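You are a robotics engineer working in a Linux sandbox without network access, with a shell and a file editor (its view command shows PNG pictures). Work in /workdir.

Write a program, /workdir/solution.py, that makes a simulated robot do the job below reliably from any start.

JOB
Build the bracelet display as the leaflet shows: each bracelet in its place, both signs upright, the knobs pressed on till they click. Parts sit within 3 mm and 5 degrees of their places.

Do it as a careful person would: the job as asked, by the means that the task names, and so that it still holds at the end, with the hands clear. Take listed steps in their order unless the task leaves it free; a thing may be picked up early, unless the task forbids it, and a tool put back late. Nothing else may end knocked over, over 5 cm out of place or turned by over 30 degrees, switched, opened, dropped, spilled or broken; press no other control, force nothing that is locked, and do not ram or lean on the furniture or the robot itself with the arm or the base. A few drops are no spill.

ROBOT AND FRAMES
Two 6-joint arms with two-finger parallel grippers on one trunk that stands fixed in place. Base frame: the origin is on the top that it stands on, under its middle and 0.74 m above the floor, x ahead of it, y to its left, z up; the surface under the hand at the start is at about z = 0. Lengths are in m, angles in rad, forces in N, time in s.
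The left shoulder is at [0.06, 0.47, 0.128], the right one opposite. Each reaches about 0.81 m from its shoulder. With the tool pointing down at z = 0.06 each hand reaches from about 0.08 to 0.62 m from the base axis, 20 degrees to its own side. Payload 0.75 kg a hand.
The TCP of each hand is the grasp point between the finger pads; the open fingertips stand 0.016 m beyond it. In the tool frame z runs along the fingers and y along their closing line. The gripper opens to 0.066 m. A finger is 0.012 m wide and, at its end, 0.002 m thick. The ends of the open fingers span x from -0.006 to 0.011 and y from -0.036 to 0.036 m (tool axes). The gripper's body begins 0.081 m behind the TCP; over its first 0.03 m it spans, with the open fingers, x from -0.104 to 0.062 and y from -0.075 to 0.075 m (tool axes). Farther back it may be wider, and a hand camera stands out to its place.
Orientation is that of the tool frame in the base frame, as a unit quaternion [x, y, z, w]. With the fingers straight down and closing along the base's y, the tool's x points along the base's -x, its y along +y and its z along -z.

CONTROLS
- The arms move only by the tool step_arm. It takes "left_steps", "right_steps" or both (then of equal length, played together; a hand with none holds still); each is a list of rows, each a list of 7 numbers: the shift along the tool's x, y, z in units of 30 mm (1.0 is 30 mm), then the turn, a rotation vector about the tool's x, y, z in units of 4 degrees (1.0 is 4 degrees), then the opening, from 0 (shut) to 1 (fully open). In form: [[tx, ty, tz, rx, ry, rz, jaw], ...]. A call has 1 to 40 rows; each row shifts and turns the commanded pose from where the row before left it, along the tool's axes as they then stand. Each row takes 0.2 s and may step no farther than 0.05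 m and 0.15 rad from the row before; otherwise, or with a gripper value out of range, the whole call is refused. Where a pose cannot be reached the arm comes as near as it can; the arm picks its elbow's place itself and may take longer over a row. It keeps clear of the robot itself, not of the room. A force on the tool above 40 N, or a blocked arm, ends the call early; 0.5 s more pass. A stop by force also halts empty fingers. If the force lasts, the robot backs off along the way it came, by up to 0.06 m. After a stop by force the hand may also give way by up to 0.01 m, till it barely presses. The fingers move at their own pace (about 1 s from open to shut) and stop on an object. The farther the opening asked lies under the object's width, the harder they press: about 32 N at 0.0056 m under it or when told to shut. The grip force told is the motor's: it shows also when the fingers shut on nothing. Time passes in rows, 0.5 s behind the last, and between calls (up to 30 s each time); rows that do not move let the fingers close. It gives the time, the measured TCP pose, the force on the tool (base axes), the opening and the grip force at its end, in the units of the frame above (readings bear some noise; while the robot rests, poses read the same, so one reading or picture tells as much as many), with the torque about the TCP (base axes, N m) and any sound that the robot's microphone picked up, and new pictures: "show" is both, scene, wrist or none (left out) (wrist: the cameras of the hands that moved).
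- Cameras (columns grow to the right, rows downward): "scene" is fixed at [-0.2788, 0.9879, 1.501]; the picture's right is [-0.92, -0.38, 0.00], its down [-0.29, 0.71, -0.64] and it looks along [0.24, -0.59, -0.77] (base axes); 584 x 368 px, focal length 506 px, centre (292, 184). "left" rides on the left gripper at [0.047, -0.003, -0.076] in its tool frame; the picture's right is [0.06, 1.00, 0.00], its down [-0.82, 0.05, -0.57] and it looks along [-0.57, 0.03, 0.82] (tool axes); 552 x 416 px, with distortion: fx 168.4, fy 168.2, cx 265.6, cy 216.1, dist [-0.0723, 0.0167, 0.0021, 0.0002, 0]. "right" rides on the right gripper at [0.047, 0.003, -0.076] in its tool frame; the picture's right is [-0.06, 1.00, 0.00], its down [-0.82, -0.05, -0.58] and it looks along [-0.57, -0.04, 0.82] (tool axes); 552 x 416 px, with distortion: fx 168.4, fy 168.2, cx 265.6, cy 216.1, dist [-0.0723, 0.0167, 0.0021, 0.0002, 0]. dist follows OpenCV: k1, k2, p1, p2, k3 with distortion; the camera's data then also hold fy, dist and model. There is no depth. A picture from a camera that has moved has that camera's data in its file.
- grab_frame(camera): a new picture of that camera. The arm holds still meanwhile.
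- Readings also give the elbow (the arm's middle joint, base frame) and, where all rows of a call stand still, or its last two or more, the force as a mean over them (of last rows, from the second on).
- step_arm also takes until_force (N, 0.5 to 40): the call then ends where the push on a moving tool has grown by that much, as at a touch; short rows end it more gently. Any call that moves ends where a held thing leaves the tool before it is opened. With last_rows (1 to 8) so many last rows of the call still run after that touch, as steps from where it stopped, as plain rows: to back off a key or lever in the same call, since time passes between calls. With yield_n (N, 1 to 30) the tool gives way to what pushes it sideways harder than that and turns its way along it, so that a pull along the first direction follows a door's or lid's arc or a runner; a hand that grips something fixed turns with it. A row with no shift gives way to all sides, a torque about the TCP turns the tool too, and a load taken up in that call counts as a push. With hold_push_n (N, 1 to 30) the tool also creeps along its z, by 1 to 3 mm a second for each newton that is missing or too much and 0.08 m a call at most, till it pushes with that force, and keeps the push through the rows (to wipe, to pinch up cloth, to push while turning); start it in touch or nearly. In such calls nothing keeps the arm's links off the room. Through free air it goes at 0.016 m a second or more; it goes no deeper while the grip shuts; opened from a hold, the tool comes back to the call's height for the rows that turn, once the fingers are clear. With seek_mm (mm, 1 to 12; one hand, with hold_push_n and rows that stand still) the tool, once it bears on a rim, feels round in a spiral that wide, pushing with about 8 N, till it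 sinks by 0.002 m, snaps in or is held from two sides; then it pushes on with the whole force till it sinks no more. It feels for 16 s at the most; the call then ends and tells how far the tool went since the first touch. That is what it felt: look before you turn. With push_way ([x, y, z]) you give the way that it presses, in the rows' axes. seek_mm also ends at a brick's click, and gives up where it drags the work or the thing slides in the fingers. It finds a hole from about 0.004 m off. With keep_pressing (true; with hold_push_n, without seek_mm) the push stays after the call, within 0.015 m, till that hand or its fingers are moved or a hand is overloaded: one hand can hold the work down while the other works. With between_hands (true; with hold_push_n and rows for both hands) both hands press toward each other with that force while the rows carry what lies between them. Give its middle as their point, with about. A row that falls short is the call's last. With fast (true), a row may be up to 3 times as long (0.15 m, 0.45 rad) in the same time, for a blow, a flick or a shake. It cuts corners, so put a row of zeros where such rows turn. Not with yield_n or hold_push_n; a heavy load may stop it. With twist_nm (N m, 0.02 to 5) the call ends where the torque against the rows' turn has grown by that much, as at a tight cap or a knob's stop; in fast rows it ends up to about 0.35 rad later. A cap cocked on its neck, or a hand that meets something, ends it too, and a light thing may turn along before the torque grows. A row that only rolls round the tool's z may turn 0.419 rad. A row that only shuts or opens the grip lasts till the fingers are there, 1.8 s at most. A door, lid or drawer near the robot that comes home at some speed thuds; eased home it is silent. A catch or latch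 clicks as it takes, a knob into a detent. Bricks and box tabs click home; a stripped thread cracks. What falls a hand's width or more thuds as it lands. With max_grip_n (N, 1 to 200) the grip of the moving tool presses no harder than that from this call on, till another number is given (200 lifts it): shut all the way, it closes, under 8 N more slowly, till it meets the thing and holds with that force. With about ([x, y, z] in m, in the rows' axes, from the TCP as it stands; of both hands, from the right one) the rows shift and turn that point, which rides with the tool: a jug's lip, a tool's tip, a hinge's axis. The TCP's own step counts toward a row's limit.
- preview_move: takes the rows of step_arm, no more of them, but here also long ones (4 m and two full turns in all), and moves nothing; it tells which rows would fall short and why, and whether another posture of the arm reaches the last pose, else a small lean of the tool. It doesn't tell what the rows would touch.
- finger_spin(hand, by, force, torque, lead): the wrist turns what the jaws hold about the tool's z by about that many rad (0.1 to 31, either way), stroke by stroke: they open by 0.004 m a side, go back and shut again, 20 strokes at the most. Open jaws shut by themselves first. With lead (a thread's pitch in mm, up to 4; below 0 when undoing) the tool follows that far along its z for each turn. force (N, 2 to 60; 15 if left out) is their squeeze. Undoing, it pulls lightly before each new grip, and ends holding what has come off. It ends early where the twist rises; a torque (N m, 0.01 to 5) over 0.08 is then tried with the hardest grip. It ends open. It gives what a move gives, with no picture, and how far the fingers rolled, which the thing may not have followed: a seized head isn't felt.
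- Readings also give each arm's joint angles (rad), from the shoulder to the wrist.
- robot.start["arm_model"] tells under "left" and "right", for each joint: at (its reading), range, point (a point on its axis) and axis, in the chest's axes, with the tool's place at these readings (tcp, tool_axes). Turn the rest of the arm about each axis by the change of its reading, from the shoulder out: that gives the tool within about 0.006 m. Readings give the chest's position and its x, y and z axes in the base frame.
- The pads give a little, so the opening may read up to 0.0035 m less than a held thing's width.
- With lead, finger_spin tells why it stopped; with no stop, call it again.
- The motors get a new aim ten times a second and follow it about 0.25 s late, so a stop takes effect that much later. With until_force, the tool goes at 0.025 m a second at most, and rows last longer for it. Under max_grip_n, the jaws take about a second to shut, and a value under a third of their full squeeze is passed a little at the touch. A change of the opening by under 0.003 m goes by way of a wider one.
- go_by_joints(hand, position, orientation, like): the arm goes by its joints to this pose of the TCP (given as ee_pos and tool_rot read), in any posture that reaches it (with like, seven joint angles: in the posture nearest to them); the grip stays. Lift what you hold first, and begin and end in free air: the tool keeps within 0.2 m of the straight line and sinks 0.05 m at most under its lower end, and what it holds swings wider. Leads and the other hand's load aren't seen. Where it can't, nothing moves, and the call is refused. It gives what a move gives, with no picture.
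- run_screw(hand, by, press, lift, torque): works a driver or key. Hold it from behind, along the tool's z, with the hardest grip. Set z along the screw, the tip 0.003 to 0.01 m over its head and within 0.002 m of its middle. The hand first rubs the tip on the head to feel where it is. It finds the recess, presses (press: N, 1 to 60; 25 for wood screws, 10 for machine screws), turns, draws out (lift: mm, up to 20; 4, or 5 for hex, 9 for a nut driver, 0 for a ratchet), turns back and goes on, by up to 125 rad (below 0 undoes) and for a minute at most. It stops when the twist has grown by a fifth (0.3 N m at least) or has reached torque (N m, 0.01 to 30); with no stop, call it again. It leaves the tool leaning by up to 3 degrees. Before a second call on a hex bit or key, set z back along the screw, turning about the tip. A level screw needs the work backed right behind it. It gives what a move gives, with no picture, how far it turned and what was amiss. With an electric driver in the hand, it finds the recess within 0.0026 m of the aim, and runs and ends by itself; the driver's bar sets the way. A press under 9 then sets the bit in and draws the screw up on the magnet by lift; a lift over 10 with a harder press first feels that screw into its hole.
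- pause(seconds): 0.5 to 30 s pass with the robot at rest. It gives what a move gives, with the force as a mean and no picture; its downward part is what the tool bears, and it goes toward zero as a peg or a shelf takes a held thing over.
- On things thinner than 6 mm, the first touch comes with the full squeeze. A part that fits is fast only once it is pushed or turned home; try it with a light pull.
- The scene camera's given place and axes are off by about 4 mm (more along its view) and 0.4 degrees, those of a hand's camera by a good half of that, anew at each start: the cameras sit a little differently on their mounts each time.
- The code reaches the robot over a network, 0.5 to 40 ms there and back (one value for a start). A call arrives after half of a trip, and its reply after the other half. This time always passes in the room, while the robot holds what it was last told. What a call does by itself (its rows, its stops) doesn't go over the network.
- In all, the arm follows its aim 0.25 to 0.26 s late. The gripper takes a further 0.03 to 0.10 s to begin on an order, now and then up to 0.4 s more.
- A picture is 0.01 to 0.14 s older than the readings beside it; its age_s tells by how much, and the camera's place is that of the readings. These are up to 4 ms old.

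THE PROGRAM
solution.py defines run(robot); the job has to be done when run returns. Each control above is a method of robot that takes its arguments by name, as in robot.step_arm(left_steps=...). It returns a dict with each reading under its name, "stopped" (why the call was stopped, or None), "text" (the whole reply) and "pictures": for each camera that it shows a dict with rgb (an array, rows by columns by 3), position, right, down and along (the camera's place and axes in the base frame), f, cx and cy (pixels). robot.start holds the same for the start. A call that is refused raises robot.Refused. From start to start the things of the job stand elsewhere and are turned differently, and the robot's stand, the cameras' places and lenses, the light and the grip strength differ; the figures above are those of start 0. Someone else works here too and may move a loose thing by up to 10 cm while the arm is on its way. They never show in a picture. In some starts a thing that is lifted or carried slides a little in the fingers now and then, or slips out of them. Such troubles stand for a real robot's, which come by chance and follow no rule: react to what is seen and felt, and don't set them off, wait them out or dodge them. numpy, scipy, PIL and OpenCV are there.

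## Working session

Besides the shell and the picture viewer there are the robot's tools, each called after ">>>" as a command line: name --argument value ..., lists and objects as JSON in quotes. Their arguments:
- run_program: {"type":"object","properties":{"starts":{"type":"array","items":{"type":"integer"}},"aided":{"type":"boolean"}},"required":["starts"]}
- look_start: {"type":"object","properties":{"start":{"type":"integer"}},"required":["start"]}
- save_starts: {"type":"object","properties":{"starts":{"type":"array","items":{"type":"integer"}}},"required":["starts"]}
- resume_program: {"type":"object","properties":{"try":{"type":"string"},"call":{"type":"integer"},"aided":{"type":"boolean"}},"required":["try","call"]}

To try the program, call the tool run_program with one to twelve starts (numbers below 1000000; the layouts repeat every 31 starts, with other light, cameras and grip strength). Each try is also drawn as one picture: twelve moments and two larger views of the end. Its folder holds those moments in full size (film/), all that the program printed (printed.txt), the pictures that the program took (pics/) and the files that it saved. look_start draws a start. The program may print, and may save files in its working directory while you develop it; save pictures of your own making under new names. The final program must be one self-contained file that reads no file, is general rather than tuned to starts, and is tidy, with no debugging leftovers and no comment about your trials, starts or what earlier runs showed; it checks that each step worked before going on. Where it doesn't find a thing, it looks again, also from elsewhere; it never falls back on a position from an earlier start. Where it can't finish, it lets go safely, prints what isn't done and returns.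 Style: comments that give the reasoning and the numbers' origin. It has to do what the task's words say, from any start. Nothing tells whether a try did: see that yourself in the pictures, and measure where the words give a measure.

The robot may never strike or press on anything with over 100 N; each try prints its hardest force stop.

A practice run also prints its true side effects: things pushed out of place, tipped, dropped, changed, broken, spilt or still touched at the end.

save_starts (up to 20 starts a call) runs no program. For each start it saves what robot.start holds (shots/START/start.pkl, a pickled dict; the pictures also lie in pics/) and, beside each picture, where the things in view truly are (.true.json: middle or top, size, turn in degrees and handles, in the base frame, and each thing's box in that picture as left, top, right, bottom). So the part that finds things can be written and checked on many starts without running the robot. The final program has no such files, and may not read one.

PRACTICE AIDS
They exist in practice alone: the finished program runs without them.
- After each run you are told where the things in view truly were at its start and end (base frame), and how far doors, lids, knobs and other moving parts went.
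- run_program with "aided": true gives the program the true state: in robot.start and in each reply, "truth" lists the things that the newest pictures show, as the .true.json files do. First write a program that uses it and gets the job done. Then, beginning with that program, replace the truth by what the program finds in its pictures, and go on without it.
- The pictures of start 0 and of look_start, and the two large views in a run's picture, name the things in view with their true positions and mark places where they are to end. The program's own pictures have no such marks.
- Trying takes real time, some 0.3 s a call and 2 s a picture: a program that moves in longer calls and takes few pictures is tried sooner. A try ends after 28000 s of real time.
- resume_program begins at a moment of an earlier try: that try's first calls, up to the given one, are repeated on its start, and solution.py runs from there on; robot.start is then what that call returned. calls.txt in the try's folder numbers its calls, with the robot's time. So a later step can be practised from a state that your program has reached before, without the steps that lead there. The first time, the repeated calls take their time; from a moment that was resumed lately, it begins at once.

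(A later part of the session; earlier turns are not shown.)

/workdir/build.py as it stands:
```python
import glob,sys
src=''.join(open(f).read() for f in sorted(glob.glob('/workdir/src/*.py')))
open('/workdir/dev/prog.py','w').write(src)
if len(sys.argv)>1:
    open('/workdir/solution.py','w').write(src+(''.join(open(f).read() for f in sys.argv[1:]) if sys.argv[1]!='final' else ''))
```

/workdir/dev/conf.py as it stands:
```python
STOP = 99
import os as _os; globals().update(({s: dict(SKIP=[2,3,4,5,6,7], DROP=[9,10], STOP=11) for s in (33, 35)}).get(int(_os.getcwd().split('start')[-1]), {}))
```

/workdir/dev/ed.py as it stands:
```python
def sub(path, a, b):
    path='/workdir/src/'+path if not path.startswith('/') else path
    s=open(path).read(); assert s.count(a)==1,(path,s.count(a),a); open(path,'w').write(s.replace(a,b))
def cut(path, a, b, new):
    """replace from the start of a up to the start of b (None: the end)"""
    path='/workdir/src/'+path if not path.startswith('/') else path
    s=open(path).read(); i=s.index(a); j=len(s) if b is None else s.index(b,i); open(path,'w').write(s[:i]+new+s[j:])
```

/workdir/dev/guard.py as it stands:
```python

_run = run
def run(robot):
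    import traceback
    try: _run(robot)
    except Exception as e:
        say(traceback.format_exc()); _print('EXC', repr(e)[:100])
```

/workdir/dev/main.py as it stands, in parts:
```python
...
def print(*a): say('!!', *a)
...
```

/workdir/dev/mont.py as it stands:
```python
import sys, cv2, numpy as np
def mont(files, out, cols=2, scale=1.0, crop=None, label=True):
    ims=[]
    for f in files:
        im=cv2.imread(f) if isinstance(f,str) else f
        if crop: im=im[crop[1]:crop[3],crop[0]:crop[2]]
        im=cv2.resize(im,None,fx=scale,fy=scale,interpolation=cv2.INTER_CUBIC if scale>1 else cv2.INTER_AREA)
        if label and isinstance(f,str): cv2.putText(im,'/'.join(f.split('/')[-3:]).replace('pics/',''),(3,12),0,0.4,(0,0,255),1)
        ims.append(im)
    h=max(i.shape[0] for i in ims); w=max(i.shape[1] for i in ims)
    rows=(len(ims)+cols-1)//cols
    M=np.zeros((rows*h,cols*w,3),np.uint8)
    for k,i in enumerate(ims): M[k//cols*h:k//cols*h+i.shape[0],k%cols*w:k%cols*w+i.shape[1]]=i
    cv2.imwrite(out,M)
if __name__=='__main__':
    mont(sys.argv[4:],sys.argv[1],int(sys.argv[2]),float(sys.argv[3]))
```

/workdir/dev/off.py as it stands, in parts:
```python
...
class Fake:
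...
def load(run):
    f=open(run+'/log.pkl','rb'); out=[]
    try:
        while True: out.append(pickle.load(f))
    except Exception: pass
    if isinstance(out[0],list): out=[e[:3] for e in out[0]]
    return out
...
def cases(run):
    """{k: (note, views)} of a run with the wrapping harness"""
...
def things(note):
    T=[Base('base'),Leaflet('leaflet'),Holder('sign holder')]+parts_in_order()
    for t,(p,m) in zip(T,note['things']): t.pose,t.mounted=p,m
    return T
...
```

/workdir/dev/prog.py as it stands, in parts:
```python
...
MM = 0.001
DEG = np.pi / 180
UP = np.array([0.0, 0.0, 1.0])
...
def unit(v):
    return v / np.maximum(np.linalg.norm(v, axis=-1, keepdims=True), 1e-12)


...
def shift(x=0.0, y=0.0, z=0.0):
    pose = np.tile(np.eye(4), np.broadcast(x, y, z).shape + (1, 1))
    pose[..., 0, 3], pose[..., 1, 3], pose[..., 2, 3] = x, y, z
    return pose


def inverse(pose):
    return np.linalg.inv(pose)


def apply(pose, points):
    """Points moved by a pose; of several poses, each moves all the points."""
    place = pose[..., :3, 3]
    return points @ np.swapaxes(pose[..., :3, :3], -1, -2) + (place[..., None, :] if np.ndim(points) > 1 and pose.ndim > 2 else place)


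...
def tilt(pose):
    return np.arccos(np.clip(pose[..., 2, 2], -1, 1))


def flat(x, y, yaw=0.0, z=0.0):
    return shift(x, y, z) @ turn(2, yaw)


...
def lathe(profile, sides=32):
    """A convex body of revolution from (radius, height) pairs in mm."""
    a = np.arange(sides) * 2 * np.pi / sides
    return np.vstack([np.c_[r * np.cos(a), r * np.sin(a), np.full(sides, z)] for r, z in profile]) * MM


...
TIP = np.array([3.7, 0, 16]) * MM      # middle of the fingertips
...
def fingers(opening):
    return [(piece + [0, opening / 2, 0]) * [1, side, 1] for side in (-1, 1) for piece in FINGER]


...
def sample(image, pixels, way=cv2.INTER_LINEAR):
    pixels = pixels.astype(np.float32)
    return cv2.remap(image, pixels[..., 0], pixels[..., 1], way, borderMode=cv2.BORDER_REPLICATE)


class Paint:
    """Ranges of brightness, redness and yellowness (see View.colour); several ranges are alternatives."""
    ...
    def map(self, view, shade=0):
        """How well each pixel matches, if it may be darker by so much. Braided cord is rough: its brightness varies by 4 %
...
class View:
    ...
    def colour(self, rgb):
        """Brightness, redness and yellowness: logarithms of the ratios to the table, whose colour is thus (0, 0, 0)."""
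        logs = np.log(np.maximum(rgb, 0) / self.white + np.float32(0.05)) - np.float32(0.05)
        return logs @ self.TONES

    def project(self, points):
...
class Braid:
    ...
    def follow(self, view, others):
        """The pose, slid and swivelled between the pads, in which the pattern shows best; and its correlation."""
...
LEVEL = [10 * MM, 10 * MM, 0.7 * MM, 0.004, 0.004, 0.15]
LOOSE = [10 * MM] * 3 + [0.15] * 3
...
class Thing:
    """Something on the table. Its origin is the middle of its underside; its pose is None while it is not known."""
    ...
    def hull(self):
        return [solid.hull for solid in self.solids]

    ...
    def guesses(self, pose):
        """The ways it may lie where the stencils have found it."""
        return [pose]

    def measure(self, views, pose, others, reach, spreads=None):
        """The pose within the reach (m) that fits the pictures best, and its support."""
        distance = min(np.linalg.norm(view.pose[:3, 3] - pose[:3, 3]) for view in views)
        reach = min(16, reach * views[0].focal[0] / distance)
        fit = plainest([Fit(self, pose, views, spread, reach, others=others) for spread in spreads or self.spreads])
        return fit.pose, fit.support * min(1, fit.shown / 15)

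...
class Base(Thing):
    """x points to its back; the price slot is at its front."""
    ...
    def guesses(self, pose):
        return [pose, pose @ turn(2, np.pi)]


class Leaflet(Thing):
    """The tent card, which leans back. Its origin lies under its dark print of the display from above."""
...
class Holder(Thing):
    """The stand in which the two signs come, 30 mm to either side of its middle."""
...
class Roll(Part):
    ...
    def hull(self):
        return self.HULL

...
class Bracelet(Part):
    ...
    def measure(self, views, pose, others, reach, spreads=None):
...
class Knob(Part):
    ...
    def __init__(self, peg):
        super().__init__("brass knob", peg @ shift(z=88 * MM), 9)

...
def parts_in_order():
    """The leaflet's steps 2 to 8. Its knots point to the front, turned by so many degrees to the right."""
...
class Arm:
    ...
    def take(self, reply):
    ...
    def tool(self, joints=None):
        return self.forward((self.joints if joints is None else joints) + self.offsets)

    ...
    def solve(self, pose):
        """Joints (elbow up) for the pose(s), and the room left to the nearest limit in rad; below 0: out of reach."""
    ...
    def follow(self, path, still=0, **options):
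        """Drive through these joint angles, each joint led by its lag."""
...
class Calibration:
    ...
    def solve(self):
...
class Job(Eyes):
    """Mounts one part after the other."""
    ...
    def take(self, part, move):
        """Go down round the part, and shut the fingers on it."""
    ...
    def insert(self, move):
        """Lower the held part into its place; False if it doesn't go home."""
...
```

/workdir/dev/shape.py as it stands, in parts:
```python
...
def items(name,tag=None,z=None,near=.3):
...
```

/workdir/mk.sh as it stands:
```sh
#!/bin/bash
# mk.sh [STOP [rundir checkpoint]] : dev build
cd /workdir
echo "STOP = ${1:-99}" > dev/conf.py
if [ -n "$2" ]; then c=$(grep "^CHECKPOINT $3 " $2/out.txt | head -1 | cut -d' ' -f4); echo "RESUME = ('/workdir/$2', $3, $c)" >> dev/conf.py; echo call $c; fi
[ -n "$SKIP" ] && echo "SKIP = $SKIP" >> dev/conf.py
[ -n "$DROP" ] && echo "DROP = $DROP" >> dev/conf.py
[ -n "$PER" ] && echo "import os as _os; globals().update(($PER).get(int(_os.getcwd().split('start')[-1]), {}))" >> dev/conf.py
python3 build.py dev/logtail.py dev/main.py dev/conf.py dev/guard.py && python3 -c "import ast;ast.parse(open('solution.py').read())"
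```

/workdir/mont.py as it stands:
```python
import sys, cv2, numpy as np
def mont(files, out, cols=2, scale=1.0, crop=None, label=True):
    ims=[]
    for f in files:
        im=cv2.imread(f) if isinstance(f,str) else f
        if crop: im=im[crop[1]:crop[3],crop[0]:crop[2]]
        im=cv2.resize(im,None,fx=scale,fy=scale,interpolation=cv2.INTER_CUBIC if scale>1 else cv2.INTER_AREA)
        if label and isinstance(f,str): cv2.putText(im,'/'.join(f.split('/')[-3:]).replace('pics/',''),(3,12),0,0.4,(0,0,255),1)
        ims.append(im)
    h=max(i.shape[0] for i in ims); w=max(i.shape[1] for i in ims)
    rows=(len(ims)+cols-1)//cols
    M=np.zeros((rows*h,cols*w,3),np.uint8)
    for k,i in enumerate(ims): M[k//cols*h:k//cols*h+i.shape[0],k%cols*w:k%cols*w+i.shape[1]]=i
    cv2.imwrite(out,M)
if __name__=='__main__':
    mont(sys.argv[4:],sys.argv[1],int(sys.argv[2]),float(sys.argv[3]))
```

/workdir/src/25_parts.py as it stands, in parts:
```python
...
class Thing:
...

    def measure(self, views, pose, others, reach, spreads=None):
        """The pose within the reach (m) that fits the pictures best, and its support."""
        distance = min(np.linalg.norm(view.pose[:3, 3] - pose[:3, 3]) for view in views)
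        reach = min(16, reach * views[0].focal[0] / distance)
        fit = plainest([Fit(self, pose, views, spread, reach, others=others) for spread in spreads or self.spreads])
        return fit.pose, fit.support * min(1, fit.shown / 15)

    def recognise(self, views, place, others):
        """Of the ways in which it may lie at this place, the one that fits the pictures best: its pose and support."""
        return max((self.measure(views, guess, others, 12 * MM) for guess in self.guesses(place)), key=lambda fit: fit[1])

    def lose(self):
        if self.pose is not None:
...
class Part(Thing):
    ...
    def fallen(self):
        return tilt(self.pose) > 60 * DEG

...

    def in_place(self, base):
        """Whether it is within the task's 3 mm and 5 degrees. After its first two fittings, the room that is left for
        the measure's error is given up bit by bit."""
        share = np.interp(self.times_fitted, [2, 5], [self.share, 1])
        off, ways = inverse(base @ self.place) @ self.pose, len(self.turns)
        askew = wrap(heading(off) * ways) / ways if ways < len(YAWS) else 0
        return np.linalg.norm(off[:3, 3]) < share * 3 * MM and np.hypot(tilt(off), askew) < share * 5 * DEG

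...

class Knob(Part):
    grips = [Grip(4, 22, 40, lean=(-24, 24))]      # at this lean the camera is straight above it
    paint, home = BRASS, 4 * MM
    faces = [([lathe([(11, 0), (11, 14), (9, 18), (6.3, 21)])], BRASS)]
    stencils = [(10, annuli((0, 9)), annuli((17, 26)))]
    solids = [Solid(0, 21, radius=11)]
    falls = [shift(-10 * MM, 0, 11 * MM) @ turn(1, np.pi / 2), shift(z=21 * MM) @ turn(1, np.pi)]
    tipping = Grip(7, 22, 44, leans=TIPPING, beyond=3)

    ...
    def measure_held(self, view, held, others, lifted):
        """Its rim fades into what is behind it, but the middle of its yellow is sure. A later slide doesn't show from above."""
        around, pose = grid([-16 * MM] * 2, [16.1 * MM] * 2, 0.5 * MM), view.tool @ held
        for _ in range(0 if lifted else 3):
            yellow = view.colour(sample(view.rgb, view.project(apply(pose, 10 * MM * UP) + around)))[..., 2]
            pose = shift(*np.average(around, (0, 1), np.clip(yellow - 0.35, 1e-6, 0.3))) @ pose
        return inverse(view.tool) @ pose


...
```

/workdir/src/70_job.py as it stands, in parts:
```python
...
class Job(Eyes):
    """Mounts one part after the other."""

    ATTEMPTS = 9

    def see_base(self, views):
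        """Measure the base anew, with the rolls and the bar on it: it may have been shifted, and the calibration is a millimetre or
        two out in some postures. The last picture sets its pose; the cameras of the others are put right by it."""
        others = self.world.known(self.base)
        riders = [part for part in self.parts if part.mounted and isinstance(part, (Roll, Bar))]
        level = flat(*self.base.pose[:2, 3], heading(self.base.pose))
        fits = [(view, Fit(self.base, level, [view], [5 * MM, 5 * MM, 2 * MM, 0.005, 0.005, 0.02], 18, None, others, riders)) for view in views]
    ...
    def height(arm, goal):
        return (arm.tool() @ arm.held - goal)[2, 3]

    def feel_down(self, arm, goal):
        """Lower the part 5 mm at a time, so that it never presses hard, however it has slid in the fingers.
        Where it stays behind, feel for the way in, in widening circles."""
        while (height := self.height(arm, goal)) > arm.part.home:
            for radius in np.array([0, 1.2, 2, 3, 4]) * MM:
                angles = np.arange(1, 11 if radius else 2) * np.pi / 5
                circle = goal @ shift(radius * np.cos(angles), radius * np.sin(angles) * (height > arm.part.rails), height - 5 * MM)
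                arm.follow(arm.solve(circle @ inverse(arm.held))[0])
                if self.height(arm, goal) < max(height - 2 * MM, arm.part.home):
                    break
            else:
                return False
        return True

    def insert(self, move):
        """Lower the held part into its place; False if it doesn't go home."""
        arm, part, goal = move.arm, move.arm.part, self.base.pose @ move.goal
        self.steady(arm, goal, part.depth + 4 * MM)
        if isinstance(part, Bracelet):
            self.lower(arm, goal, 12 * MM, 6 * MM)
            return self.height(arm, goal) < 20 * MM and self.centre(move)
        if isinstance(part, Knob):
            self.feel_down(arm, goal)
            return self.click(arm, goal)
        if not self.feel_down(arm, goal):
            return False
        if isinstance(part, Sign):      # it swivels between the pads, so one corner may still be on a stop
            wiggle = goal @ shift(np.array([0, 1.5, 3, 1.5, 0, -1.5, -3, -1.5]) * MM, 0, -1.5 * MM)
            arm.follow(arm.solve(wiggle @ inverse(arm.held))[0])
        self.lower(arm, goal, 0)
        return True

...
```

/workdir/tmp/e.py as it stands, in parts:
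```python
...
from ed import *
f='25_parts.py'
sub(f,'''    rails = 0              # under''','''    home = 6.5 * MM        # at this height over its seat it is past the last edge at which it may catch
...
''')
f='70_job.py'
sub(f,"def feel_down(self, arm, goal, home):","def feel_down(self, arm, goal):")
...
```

```bash
cd /workdir && sed -n 90,130p dev/off.py; cat dev/t56.py | head -30; cat dev/logtail.py
```

```text
    """{k: (note, views)} of a run with the wrapping harness"""
    log=load(run); rb=Fake(log[0][2]); arms={s:Arm(rb,s) for s in('right','left')}; raw=[]; out={}
    for e in log:
        if e[0]=='refused': continue
        if e[0]=='note':
            n=e[2]; A=arms[n['side']]; A.offsets,A.mount=n['offsets'],n['mount']; V=[]
            for p,j,o,t in raw[-n['n']:]:
                A.joints,A.opening=j,o; V.append(View(pic(p),A)); V[-1].truth=t['things'] if isinstance(t,dict) else t
            out[n['k']]=(n,V); continue
        r=e[2]
        if e[0]!='grab_frame': last=r
        for s,A in arms.items():
            if s in r['pictures']: A.take(last); raw.append((r['pictures'][s],A.joints,A.opening,r.get('truth')))
    return out
def things(note):
    T=[Base('base'),Leaflet('leaflet'),Holder('sign holder')]+parts_in_order()
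    for t,(p,m) in zip(T,note['things']): t.pose,t.mounted=p,m
    return T
def truerr(view,T,thing,pose):
    """truth - mine (mm), through the base"""
    b=[x for x in view.truth if x['name']=='display base']; ts=[x for x in view.truth if x['name']==thing.name]
    if not b or not ts: return np.full(3,np.nan)
    b=b[0]; M=T[0].pose@inverse(flat(b['centre'][0],b['centre'][1],(b['yaw']+90)*DEG))
    h=np.vstack(thing.hull()); c=apply(pose,(h.min(0)+h.max(0))/2)
    return min((apply(M,np.array(x['centre']))-c for x in ts),key=np.linalg.norm)*1e3
# ring placements: true offset after release vs. my look; in the gripping tool's level axes
from off import *
def true_off(truth,part,B):
    """true ring - true place, in my frame's axes (mm), yaw deg"""
    b=[x for x in truth if x['name']=='display base']; r=[x for x in truth if x['name']==part.name]
    if not b or not r: return np.full(4,np.nan)
    b,r=b[0],r[0]; TB=flat(b['centre'][0],b['centre'][1],(b['yaw']+90)*DEG); G=TB@part.place
    rolls=[np.array(x['centre'][:2]) for x in truth if x['name']=='display roll' and np.linalg.norm(x['centre'][:2]-G[:2,3])<.01]
    g=(G[:2,3]+rolls[0])/2 if rolls else G[:2,3]
    y=r['yaw']*DEG; c=np.array(r['centre'][:2])-.003*np.array([np.cos(y),np.sin(y)])
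    return np.r_[(c-g)*1e3,(r['foot_top_z'][0]-G[2,3])*1e3,wrap(y-heading(G))/DEG]
if __name__=='__main__':
  for run in sys.argv[1:]:
    C=cases(run); ks=sorted(C); last=None
    for k in ks:
        n,V=C[k]
        if 'bracelet' not in n['thing']: continue
        T=things(n); th=[t for t in T if t.name==n['thing']][0]; G=T[0].pose@th.place
        if n['what']=='held': last=k; continue
        if n['what']=='look' and n['pose'][2,3]>.015 and last:
            nh,Vh=C[last]; tool=Vh[0].tool; y=unit(tool[:2,1]); R=np.array([[y[1],-y[0]],y]); R[0]*=np.sign(R[0]@tool[:2,0])
            Th=things(nh); nb=C.get(last+1,[{}])[0]; Bh=nb['pose'] if nb.get('what')=='base' else Th[0].pose
            mine_h=(nh['pose']-Bh@th.place)[:3,3]*1e3; th_=true_off(Vh[0].truth,th,Bh); ta=true_off(V[-1].truth,th,None)
            look=(n['pose']-G)[:2,3]*1e3
            f=lambda v:'[%4.1f %4.1f]'%tuple(R@v[:2])
            print(run[7:].replace('_start','s'),'%3d'%k,th.name[:4],'held true-mine',f(th_[:2]-mine_h[:2]),'%4.1f'%(th_[2]-mine_h[2]),'after',f(ta),'y%2.0f'%ta[3],'look-true',f(look-ta[:2]),'y%3.0f'%(wrap(heading(n['pose'])-heading(G))/DEG-ta[3]),len(V)); last=None


import pickle as _pickle, time as _time
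class Logged:
    """dev only: records every call (without pixels; they are in pics/)"""
    def __init__(s, robot):
        s.r = robot; s.start = robot.start; s.Refused = robot.Refused; s.f = open('log.pkl', 'wb'); s.n = 0; s.truth = []; s.put('start', {}, robot.start)
    def put(s, n, k, r):
        s.t = r.get('t') or getattr(s, 't', 0); t = r.get('truth'); s.truth = (t['things'] if isinstance(t, dict) else t) if t else s.truth
        r = dict(r); r['pictures'] = {c: dict(p, rgb=cv2.imencode('.png', p['rgb'])[1]) for c, p in r.get('pictures', {}).items()}
        _pickle.dump((n, k, r), s.f); s.f.flush()
    def note(s, name, **k): _pickle.dump(('note', name, k), s.f)
    def __getattr__(s, n):
        def f(**k):
            try: r = getattr(s.r, n)(**k)
            except s.Refused as e:
                _pickle.dump(('refused', k, str(e)), s.f); raise
            s.n += 1; s.put(n, k, r); return r
        return f
_out = open('out.txt', 'w', buffering=1)
def say(*a): _out.write(' '.join(map(str, a)) + '\n')
np.set_printoptions(linewidth=200, suppress=True, precision=1)
```

```bash
cd /workdir && cat > dev/t76.py <<'EOF'
# in-hand chains at the base: error (true - mine, part axes, mm) with the grasp's held / first fit / last fit
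from off import *
rows=[]
for run in sys.argv[1:]:
    log=[e for e in load(run)]; N=[]; truth=None
    for e in log:
        if e[0]=='note': N.append((e[2],truth))
        elif e[0]=='grab_frame': t=e[2].get('truth'); truth=t['things'] if isinstance(t,dict) else t
    chain=[]
    for i,(n,t) in enumerate(N):
        if n['what'] in('look','last'): chain=[]
        if n['what']!='held' or 'bracelet' in n['thing']: continue
        chain.append(n)
        if len(chain)!=3 or i+1>=len(N) or N[i+1][0]['what']!='base': continue
        B=N[i+1][0]['pose']; th=[x for x in things(n) if x.name==n['thing']][0]
        b=[x for x in t if x['name']=='display base']; ts=[x for x in t if x['name']==th.name]
        if not b or not ts: continue
        M=B@inverse(flat(*b[0]['centre'][:2],(b[0]['yaw']+90)*DEG)); h=np.vstack(th.hull()); c=(h.min(0)+h.max(0))/2
        if i+2<len(N) and N[i+2][0].get('held') is not None and N[i+2][0]['what']=='held': pass
        final=N[i+1][0]['held']; tool=n['pose']@inverse(final)
        x=min(ts,key=lambda x:np.linalg.norm(apply(M,np.array(x['centre']))-n['pose'][:3,3])); C=apply(M,np.array(x['centre']))
        y=unit(tool[:2,1]); R=np.array([[y[1],-y[0],0],[*y,0],[0,0,1]]); R[0]*=np.sign(R[0,:2]@tool[:2,0])
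        es=[R@(C-apply(tool@H,c))*1e3 for H in (chain[0]['held'],chain[1]['held'],final)]
        rows.append((th.name[:6],run[7:].replace('_start','s'),n['k'],es,x['tilt'],[tilt(tool@H)/DEG for H in (chain[0]['held'],chain[1]['held'],final)]))
pickle.dump(rows,open('tmp/t76.pkl','wb'))
for name in sorted({r[0] for r in rows}):
    E=np.array([r[3] for r in rows if r[0]==name]); ok=np.abs(E[:,1,2])<3
    print(name,len(E),'slid',(~ok).sum())
    for k,w in enumerate(('grasp','first','last')): print('   ',w,'mean',E[ok,k].mean(0),'sd',E[ok,k].std(0),'max',np.abs(E[ok,k]).max(0), 'slid:',*[e.round(0) for e in E[~ok,k][:5]])
EOF
python3 dev/t76.py runs/028* runs/030*
```

```text
brass  37 slid 2
    grasp mean [-0.42 -0.24  0.67] sd [1.52 0.82 1.14] max [5.7  1.95 2.68] slid: [ 1.  1. -3.] [2. 0. 4.]
    first mean [ 0.18 -0.39  0.67] sd [0.78 0.79 1.15] max [1.97 1.88 2.68] slid: [ 1.  1. -3.] [0. 0. 4.]
    last mean [ 0.18 -0.39  0.67] sd [0.78 0.79 1.15] max [1.97 1.88 2.68] slid: [ 1.  1. -3.] [0. 0. 4.]
displa 40 slid 0
    grasp mean [-0.43  0.01 -0.52] sd [0.92 0.69 0.83] max [2.62 1.28 2.44] slid:
    first mean [-0.15  0.07 -0.67] sd [0.83 0.7  0.62] max [2.58 1.39 1.95] slid:
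    last mean [-0.15  0.08 -0.57] sd [0.79 0.68 0.66] max [2.26 1.35 2.64] slid:
header 20 slid 3
    grasp mean [ 0.26 -0.37  0.76] sd [1.33 0.68 1.27] max [4.13 1.75 2.76] slid: [-1.  1.  6.] [1. 1. 5.] [ 1. -1.  3.]
    first mean [-0.13 -0.32  0.87] sd [0.94 0.67 1.16] max [1.85 1.54 2.71] slid: [0. 1. 6.] [1. 2. 5.] [ 1. -1.  3.]
    last mean [-0.2  -0.32  1.11] sd [1.09 0.61 0.81] max [2.37 1.52 2.43] slid: [0. 1. 2.] [1. 1. 2.] [ 1. -1.  1.]
price  14 slid 0
    grasp mean [-0.27  0.12  0.27] sd [1.41 0.76 1.06] max [3.33 1.33 2.39] slid:
    first mean [-0.42  0.18  0.22] sd [0.93 0.75 1.04] max [2.68 1.27 2.38] slid:
    last mean [-0.17  0.15  1.53] sd [0.82 0.72 1.24] max [1.99 1.27 3.89] slid:
top ba 18 slid 0
    grasp mean [ 0.46 -0.5  -0.7 ] sd [0.62 0.49 0.92] max [1.58 1.64 2.66] slid:
    first mean [-0.04 -0.39 -0.85] sd [0.56 0.54 0.53] max [1.12 1.47 2.24] slid:
    last mean [ 0.14 -0.39 -1.  ] sd [0.61 0.51 0.52] max [1.36 1.49 2.35] slid:
```

```bash
cd /workdir && cat > dev/t45.py <<'EOF'
from off import *
log=load(sys.argv[1]); k0,k1=map(int,sys.argv[2:4]); job=Job(Fake(log[0][2])); A={a.side:a for a in job.arms}; on=False; cnt=0
for e in log:
    if e[0]=='note':
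        if e[2]['k']==k0: on=True; n=e[2]; a=A[n['side']]; a.offsets=n['offsets']; B=n['pose']
        if e[2]['k']==k1: break
    elif on and e[0]=='step_arm' and a.side+'_steps' in e[1]:
        a.take(e[2]); rows=np.array(e[1][a.side+'_steps']); cnt+=1
        if cnt>int((sys.argv+[99])[4]): break
        print(len(rows),(rows[:,:3].sum(0)*30).round(0),(apply(a.tool(),TIP)-B[:3,3]).round(4)*1e3,e[2][a.side+'_contact_force'],'w%.1f'%(a.opening*1e3),'j%.1f'%rows[-1,6],e[2].get('heard',''),'STOP' if e[2]['stopped'] else '')
EOF
python3 dev/t45.py runs/030_start19 79 80 16| cut -c1-120; python3 - <<'EOF'
import sys; sys.path.insert(0,'/workdir/dev')
from off import *
C=cases('runs/030_start19'); ims=[]
for k in (79,81):
    n,V=C[k]; ims.append(V[0].rgb[...,::-1])
mont(ims,'tmp/a.png',2,1)
EOF
```

```text
4 [13.  5. 31.] [  7.  -16.8   7.9] [1.6, 4.7, 3.5] w66.0 j1.0  
1 [-0. -0. -0.] [  6.9 -16.9   6.7] [-2.0, -4.6, 2.8] w66.0 j1.0  
1 [-12.  -4. -23.] [  6.8 -16.4   6.6] [6.3, 23.9, -2.2] w66.0 j1.0  
1 [ 1.  1. -0.] [  6.5 -17.3   6.9] [4.2, 18.1, -4.4] w66.0 j1.0  
1 [ 1. -1.  0.] [  6.8 -17.7   7. ] [6.9, 22.7, -3.5] w66.0 j1.0  
4 [-14.   1.  27.] [ 3.2  5.1 14.5] [-5.3, -24.5, 2.8] w66.0 j1.0  
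1 [0. 0. 0.] [ 3.1  5.4 14.5] [-5.4, -24.8, 2.7] w66.0 j1.0  
4 [-29. -14. -63.] [ 2.6 10.6 49.4] [-2.5, -5.4, -6.7] w66.0 j1.0  
3 [-5. -1. -5.] [ 2.9 14.9 84.8] [-6.3, -25.7, -4.1] w66.0 j1.0  
3 [ -7.   2. -59.] [  1.3  -1.7 118.6] [7.8, 29.7, 4.0] w66.0 j1.0  
3 [  2.   4. -37.] [ -0.4 -17.2 152. ] [7.2, 27.0, 4.3] w66.0 j1.0  
1 [0. 0. 0.] [ -0.7 -18.5 151.9] [6.4, 26.2, 3.8] w66.0 j1.0  
17 [ 13. -37.  21.] [ 26.3 -45.  118.1] [4.7, 16.7, 1.3] w66.0 j1.0  
```

View /workdir/tmp/a.png

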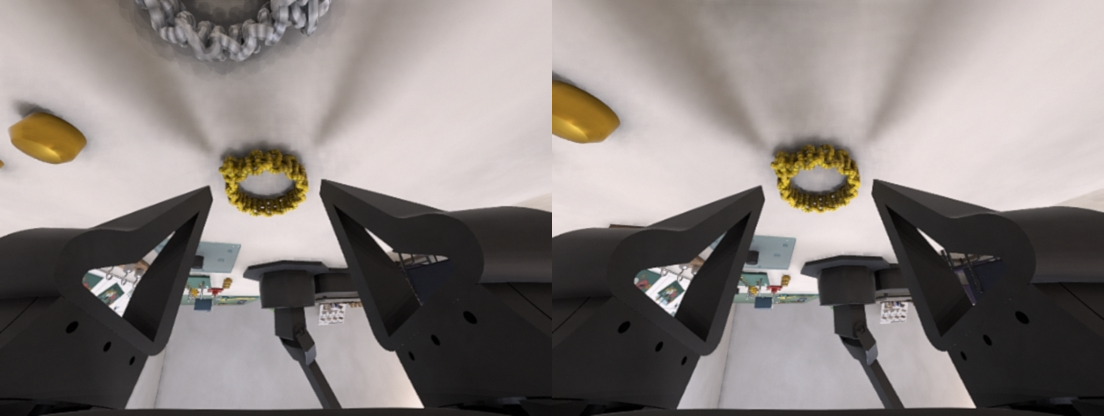

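```bash
cd /workdir && cat > dev/t77.py <<'EOF'
# knob cases -> tmp/kc.pkl
from off import *
out=[]
for run in sys.argv[1:]:
    C=cases(run)
    for k,(n,V) in C.items():
        if n['thing']!='brass knob' or n['what'] not in('look','last') or n['pose'][2,3]>.05: continue
        ts=[x for x in V[-1].truth if x['name']=='brass knob']
        if not ts: continue
        T=things(n); b=[x for x in V[-1].truth if x['name']=='display base']
        c=apply(n['pose'],10*MM*UP); x=min(ts,key=lambda x:np.linalg.norm(x['centre'][:2]-c[:2]))
        if np.linalg.norm(x['centre'][:2]-c[:2])>.02: continue
        out.append((run[7:].replace('_start','s'),k,n['what'],n['pose'],x,V,[(i,t.pose) for i,t in enumerate(T) if t.pose is not None and np.linalg.norm(t.pose[:3,3]-c)>.025]))
for o in out:
    for v in o[5]: v.arm=None; v.truth=None; v.covers={}
pickle.dump(out,open('tmp/kc.pkl','wb')); print(len(out),sorted((o[4]['tilt'] for o in out)))
EOF
python3 dev/t77.py runs/030_start{20,33,35,16,18,21} runs/028_start{64,38,40}
```

```text
89 [0, 0, 0, 0, 0, 0, 0, 0, 0, 0, 0, 0, 0, 0, 0, 0, 0, 0, 0, 0, 0, 0, 0, 0, 0, 0, 0, 0, 0, 0, 0, 0, 0, 0, 0, 0, 0, 0, 0, 90, 90, 90, 90, 90, 90, 90, 90, 90, 90, 90, 90, 90, 90, 90, 90, 90, 90, 90, 90, 90, 158, 158, 158, 158, 158, 158, 158, 158, 158, 180, 180, 180, 180, 180, 180, 180, 180, 180, 180, 180, 180, 180, 180, 180, 180, 180, 180, 180, 180]
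```

```bash
cd /workdir && cat > dev/t78.py <<'EOF'
from off import *
K=pickle.load(open('tmp/kc.pkl','rb'))
class Under(Thing):
    paint=Paint([(-2,0.6),(0.0,0.3),(0.3,1.6)])
    faces=[([lathe([(11,0),(11,.1)])],paint),([lathe([(3.6,0),(3.6,.1)],16)],Paint([(-3,-1),(0,.4),(.2,1.6)]))]
U=Under('u')
def hole(views,pose):
    return np.mean([np.subtract(*[v.colour(sample(v.rgb,v.project(apply(pose,lathe([(r,0)],12)))[None]))[...,0].mean() for r in (7,1.8)]) for v in views])
for i,(run,k,what,pose,x,V,oth) in enumerate(K):
    if what!=sys.argv[1] or (x['tilt']==0 and i%2): continue
    T=[Base('base'),Leaflet('leaflet'),Holder('sign holder')]+parts_in_order(); O=[]
    for j,p in oth: T[j].pose=p; O.append(T[j])
    kn=Knob(np.eye(4)); kn.taken_from=1; place=flat(*apply(pose,10*MM*UP)[:2]); G=kn.guesses(place)
    R=[Thing.measure(kn,V,g,O,12*MM) for g in G]; u=U.measure(V,G[-1],O,12*MM); u2=U.measure(V,R[-1][0],O,8*MM,[LEVEL,LOOSE]); ly=max(R[1:-1],key=lambda r:r[1])
    c=lambda p:(apply(p,10.5*MM*UP)-apply(pose,10.5*MM*UP))[:2]*1e3
    print('%-7s%3d t%3d'%(run[1:],k,x['tilt']),'st %.2f ly %.2f hd %.2f hole %5.2f | U %.2f hole %5.2f | U2 %.2f t%3.0f hole %5.2f'%(R[0][1],ly[1],R[-1][1],hole(V,R[-1][0]),u[1],hole(V,u[0]),u2[1],tilt(u2[0])/DEG,hole(V,u2[0])), *((c(R[-1][0]).round(0),c(u[0]).round(0)) if x['tilt']>100 else ()))
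EOF
python3 dev/t78.py look
```

```text
s20     91 t  0 st 0.94 ly 0.69 hd 0.64 hole  0.03 | U 0.31 hole  0.00 | U2 0.71 t166 hole -0.15
s20     98 t  0 st 0.89 ly 0.71 hd 0.53 hole  0.03 | U 0.31 hole  0.15 | U2 0.55 t167 hole -0.41
s20    102 t180 st 0.50 ly 0.68 hd 0.97 hole  0.98 | U 0.82 hole  1.09 | U2 0.82 t180 hole  1.09 [-0. -0.] [-0. -0.]
s20    103 t180 st 0.45 ly 0.61 hd 0.66 hole  0.88 | U 0.87 hole  0.91 | U2 0.89 t180 hole  0.91 [-0.  0.] [-0.  0.]
s20    105 t180 st 0.55 ly 0.73 hd 0.99 hole  1.16 | U 0.88 hole  1.26 | U2 0.80 t180 hole  1.29 [ 0. -0.] [1. 1.]
s20    106 t180 st 0.54 ly 0.61 hd 0.70 hole  0.92 | U 0.86 hole  0.94 | U2 0.86 t180 hole  0.95 [-0.  0.] [-0.  0.]
s20    108 t180 st 0.47 ly 0.58 hd 0.73 hole  0.96 | U 0.96 hole  0.98 | U2 0.96 t180 hole  0.98 [-2. -0.] [-2. -0.]
s20    109 t180 st 0.53 ly 0.59 hd 0.67 hole  0.88 | U 0.87 hole  0.91 | U2 0.87 t180 hole  0.91 [-0.  0.] [-0.  0.]
s20    111 t180 st 0.46 ly 0.58 hd 0.70 hole  0.91 | U 0.93 hole  0.94 | U2 0.93 t180 hole  0.94 [-2.  1.] [-2.  1.]
s33     25 t  0 st 1.00 ly 0.78 hd 0.71 hole -0.37 | U 0.54 hole -0.37 | U2 0.62 t170 hole -0.24
s33     29 t 90 st 0.59 ly 0.93 hd 0.55 hole -0.16 | U 0.31 hole -0.08 | U2 0.34 t171 hole -0.21
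s33     31 t 90 st 0.72 ly 0.99 hd 0.71 hole  0.20 | U 0.42 hole  0.14 | U2 0.42 t180 hole  0.16
s33     36 t 90 st 0.66 ly 0.91 hd 0.61 hole -0.07 | U 0.34 hole -0.10 | U2 0.36 t180 hole -0.12
s33     41 t  0 st 0.96 ly 0.75 hd 0.60 hole -0.01 | U 0.35 hole  0.04 | U2 0.58 t172 hole -0.43
s33     47 t  0 st 1.00 ly 0.82 hd 0.69 hole -0.27 | U 0.34 hole -0.33 | U2 0.65 t168 hole -0.46
s33     51 t180 st 0.55 ly 0.54 hd 0.69 hole  1.04 | U 0.96 hole  1.07 | U2 0.96 t180 hole  1.07 [ 0. -0.] [ 0. -0.]
s33     53 t180 st 0.59 ly 0.65 hd 0.79 hole  0.93 | U 0.98 hole  0.86 | U2 0.99 t180 hole  0.85 [0. 0.] [0. 0.]
s33     54 t180 st 0.51 ly 0.59 hd 0.70 hole  1.00 | U 0.95 hole  1.01 | U2 0.95 t180 hole  1.02 [-0. -0.] [ 0. -0.]
s33     56 t180 st 0.47 ly 0.60 hd 0.69 hole  0.90 | U 0.93 hole  0.92 | U2 0.93 t180 hole  0.92 [-0.  0.] [-0.  0.]
s33     58 t180 st 0.49 ly 0.64 hd 0.89 hole  1.18 | U 0.87 hole  1.23 | U2 0.87 t180 hole  1.22 [-5. -0.] [-6. -0.]
s33     59 t180 st 0.51 ly 0.55 hd 0.49 hole  0.93 | U 0.96 hole  1.14 | U2 0.97 t180 hole  1.14 [0. 0.] [-0.  1.]
s33     60 t180 st 0.59 ly 0.54 hd 0.68 hole  0.96 | U 0.96 hole  0.89 | U2 0.96 t180 hole  0.89 [-1. -0.] [-0. -0.]
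s35     25 t  0 st 1.00 ly 0.76 hd 0.63 hole -0.37 | U 0.36 hole -0.43 | U2 0.63 t169 hole -0.36
s35     29 t158 st 0.46 ly 0.49 hd 0.49 hole  0.20 | U 0.55 hole  1.11 | U2 0.72 t162 hole  1.08 [-0.  0.] [-4. -1.]
s35     30 t158 st 0.43 ly 0.44 hd 0.47 hole  0.35 | U 0.56 hole  1.01 | U2 0.70 t162 hole  1.01 [0. 0.] [-3.  0.]
s35     31 t158 st 0.44 ly 0.46 hd 0.49 hole  0.26 | U 0.60 hole  1.01 | U2 0.75 t162 hole  0.99 [ 0. -0.] [-3. -0.]
s35     32 t158 st 0.39 ly 0.46 hd 0.46 hole  0.41 | U 0.60 hole  1.14 | U2 0.72 t161 hole  1.15 [ 0. -0.] [-3. -0.]
s35     33 t158 st 0.45 ly 0.46 hd 0.49 hole  0.35 | U 0.55 hole  1.13 | U2 0.68 t161 hole  1.12 [ 0. -0.] [-3. -0.]
s35     34 t158 st 0.42 ly 0.46 hd 0.50 hole  0.23 | U 0.51 hole  1.07 | U2 0.74 t160 hole  1.09 [0. 0.] [-3. -0.]
s35     35 t158 st 0.41 ly 0.47 hd 0.47 hole  0.31 | U 0.55 hole  1.30 | U2 0.72 t160 hole  1.29 [0. 0.] [-3. -0.]
s35     36 t158 st 0.46 ly 0.45 hd 0.50 hole  0.39 | U 0.59 hole  1.16 | U2 0.71 t161 hole  1.15 [ 0. -0.] [-3. -0.]
s21    116 t  0 st 0.96 ly 0.65 hd 0.68 hole -0.38 | U 0.43 hole -0.39 | U2 0.65 t170 hole -0.30
s64    105 t  0 st 1.00 ly 0.79 hd 0.68 hole -0.42 | U 0.34 hole -0.37 | U2 0.59 t167 hole -0.20
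s64    109 t 90 st 0.70 ly 0.89 hd 0.66 hole  0.00 | U 0.49 hole  0.16 | U2 0.62 t173 hole  0.13
s64    116 t 90 st 0.19 ly 0.49 hd 0.55 hole  0.13 | U 0.19 hole  0.25 | U2 0.57 t180 hole  0.00
s64    117 t 90 st 0.74 ly 0.91 hd 0.58 hole -0.19 | U 0.42 hole  0.07 | U2 0.54 t172 hole  0.05
s64    124 t 90 st 0.52 ly 0.96 hd 0.70 hole -0.21 | U 0.49 hole -0.21 | U2 0.51 t180 hole -0.22
s64    131 t 90 st 0.53 ly 0.99 hd 0.79 hole -0.44 | U 0.54 hole -0.38 | U2 0.55 t180 hole -0.40
s64    138 t 90 st 0.58 ly 0.97 hd 0.78 hole -0.58 | U 0.53 hole -0.56 | U2 0.53 t180 hole -0.57
s64    145 t 90 st 0.57 ly 0.97 hd 0.80 hole -0.48 | U 0.48 hole -0.51 | U2 0.49 t180 hole -0.51
s64    152 t 90 st 0.73 ly 0.98 hd 0.65 hole -0.44 | U 0.37 hole -0.47 | U2 0.56 t174 hole -0.43
```

```bash
cd /workdir && python3 - <<'EOF'
import sys; sys.path.insert(0,'dev')
from ed import *
sub('25_parts.py','class Knob(Part):','''class Underside(Thing):
    """The flat side of a knob, with its hole. It may be anything from dark to glaring."""

    paint = Paint([(-2, 0.6), (0, 0.3), (0.3, 1.6)])
    faces = [([lathe([(11, 0), (11, 0.1)])], paint), ([lathe([(3.6, 0), (3.6, 0.1)], 16)], Paint([(-3, -1), (0, 0.4), (0.2, 1.6)]))]


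class Knob(Part):''')
sub('25_parts.py','''    def in_place(self, base):
        """Only its click''','''    def measure(self, views, pose, others, reach, spreads=None):
        """On its head, its dome mirrors the table and fades from sight. But then its hole shows, darker than the face by 0.85
        or more; a dome's middle is never darker by 0.3. It may lean by 22 degrees, on a facet of its dome."""
        if tilt(pose) < 120 * DEG:
            return super().measure(views, pose, others, reach, spreads)
        pose, _ = Underside(self.name).measure(views, pose, others, reach, [LEVEL, LOOSE] if len(views) > 1 else spreads)
        circles = apply(pose, lathe([(7, 0), (1.8, 0)], 12)).reshape(2, 12, 3)
        face, hole = np.mean([view.colour(sample(view.rgb, view.project(circles)))[..., 0] for view in views], (0, 2))
        return pose, min(face - hole, 1)

    def in_place(self, base):
        """Only its click''')
sub('25_parts.py',"range(0 if lifted else 3)","range(0 if lifted or self.fallen() else 3)")
sub('70_job.py',"ATTEMPTS = 9","ATTEMPTS = 14")
cut('70_job.py','    def feel_down(','    def insert(','''    def feel_down(self, arm, goal):
        """Lower the part 5 mm at a time, so that it never presses hard, however it has slid in the fingers. Where it stays
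        behind, lift it off, as friction would hold it, and try beside that spot: in a spiral that covers 4 mm all round."""
        while (height := self.height(arm, goal)) > arm.part.home:
            for k in range(16):
                beside = goal @ shift(*np.sqrt(k) * MM * np.array([np.cos(2.4 * k), np.sin(2.4 * k) * (height > arm.part.rails)]))
                heights = height + np.array([3, 3, -1, -5] if k else [-5]) * MM
                arm.follow(arm.solve(shift(z=heights) @ beside @ inverse(arm.held))[0])
                if self.height(arm, goal) < max(height - 2.5 * MM, arm.part.home):
                    break
            else:
                return False
        return True

''')
EOF
python3 build.py; cat > dev/t79.py <<'EOF'
from off import *
K=pickle.load(open('tmp/kc.pkl','rb')); bad=0
for i,(run,k,what,pose,x,V,oth) in enumerate(K):
    T=[Base('base'),Leaflet('leaflet'),Holder('sign holder')]+parts_in_order(); O=[]
    for j,p in oth: T[j].pose=p; O.append(T[j])
    kn=Knob(np.eye(4)); kn.taken_from=1; place=flat(*apply(pose,10*MM*UP)[:2]); p,s=kn.recognise(V,place,O)
    if abs(tilt(p)/DEG-x['tilt'])>15 or s<.7: print(run,k,what,x['tilt'],'%.0f %.2f'%(tilt(p)/DEG,s))
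EOF
python3 dev/t79.py
```

```text
0s35 37 last 158 180 0.93
8s64 116 look 90 90 0.49
```

```bash
cd /workdir; PER="{s: dict(SKIP=[2,3,4,5,6,7], DROP=[9,10], STOP=11) for s in (33, 35, 47, 50)}" ./mk.sh
```

```text
(no output)
```

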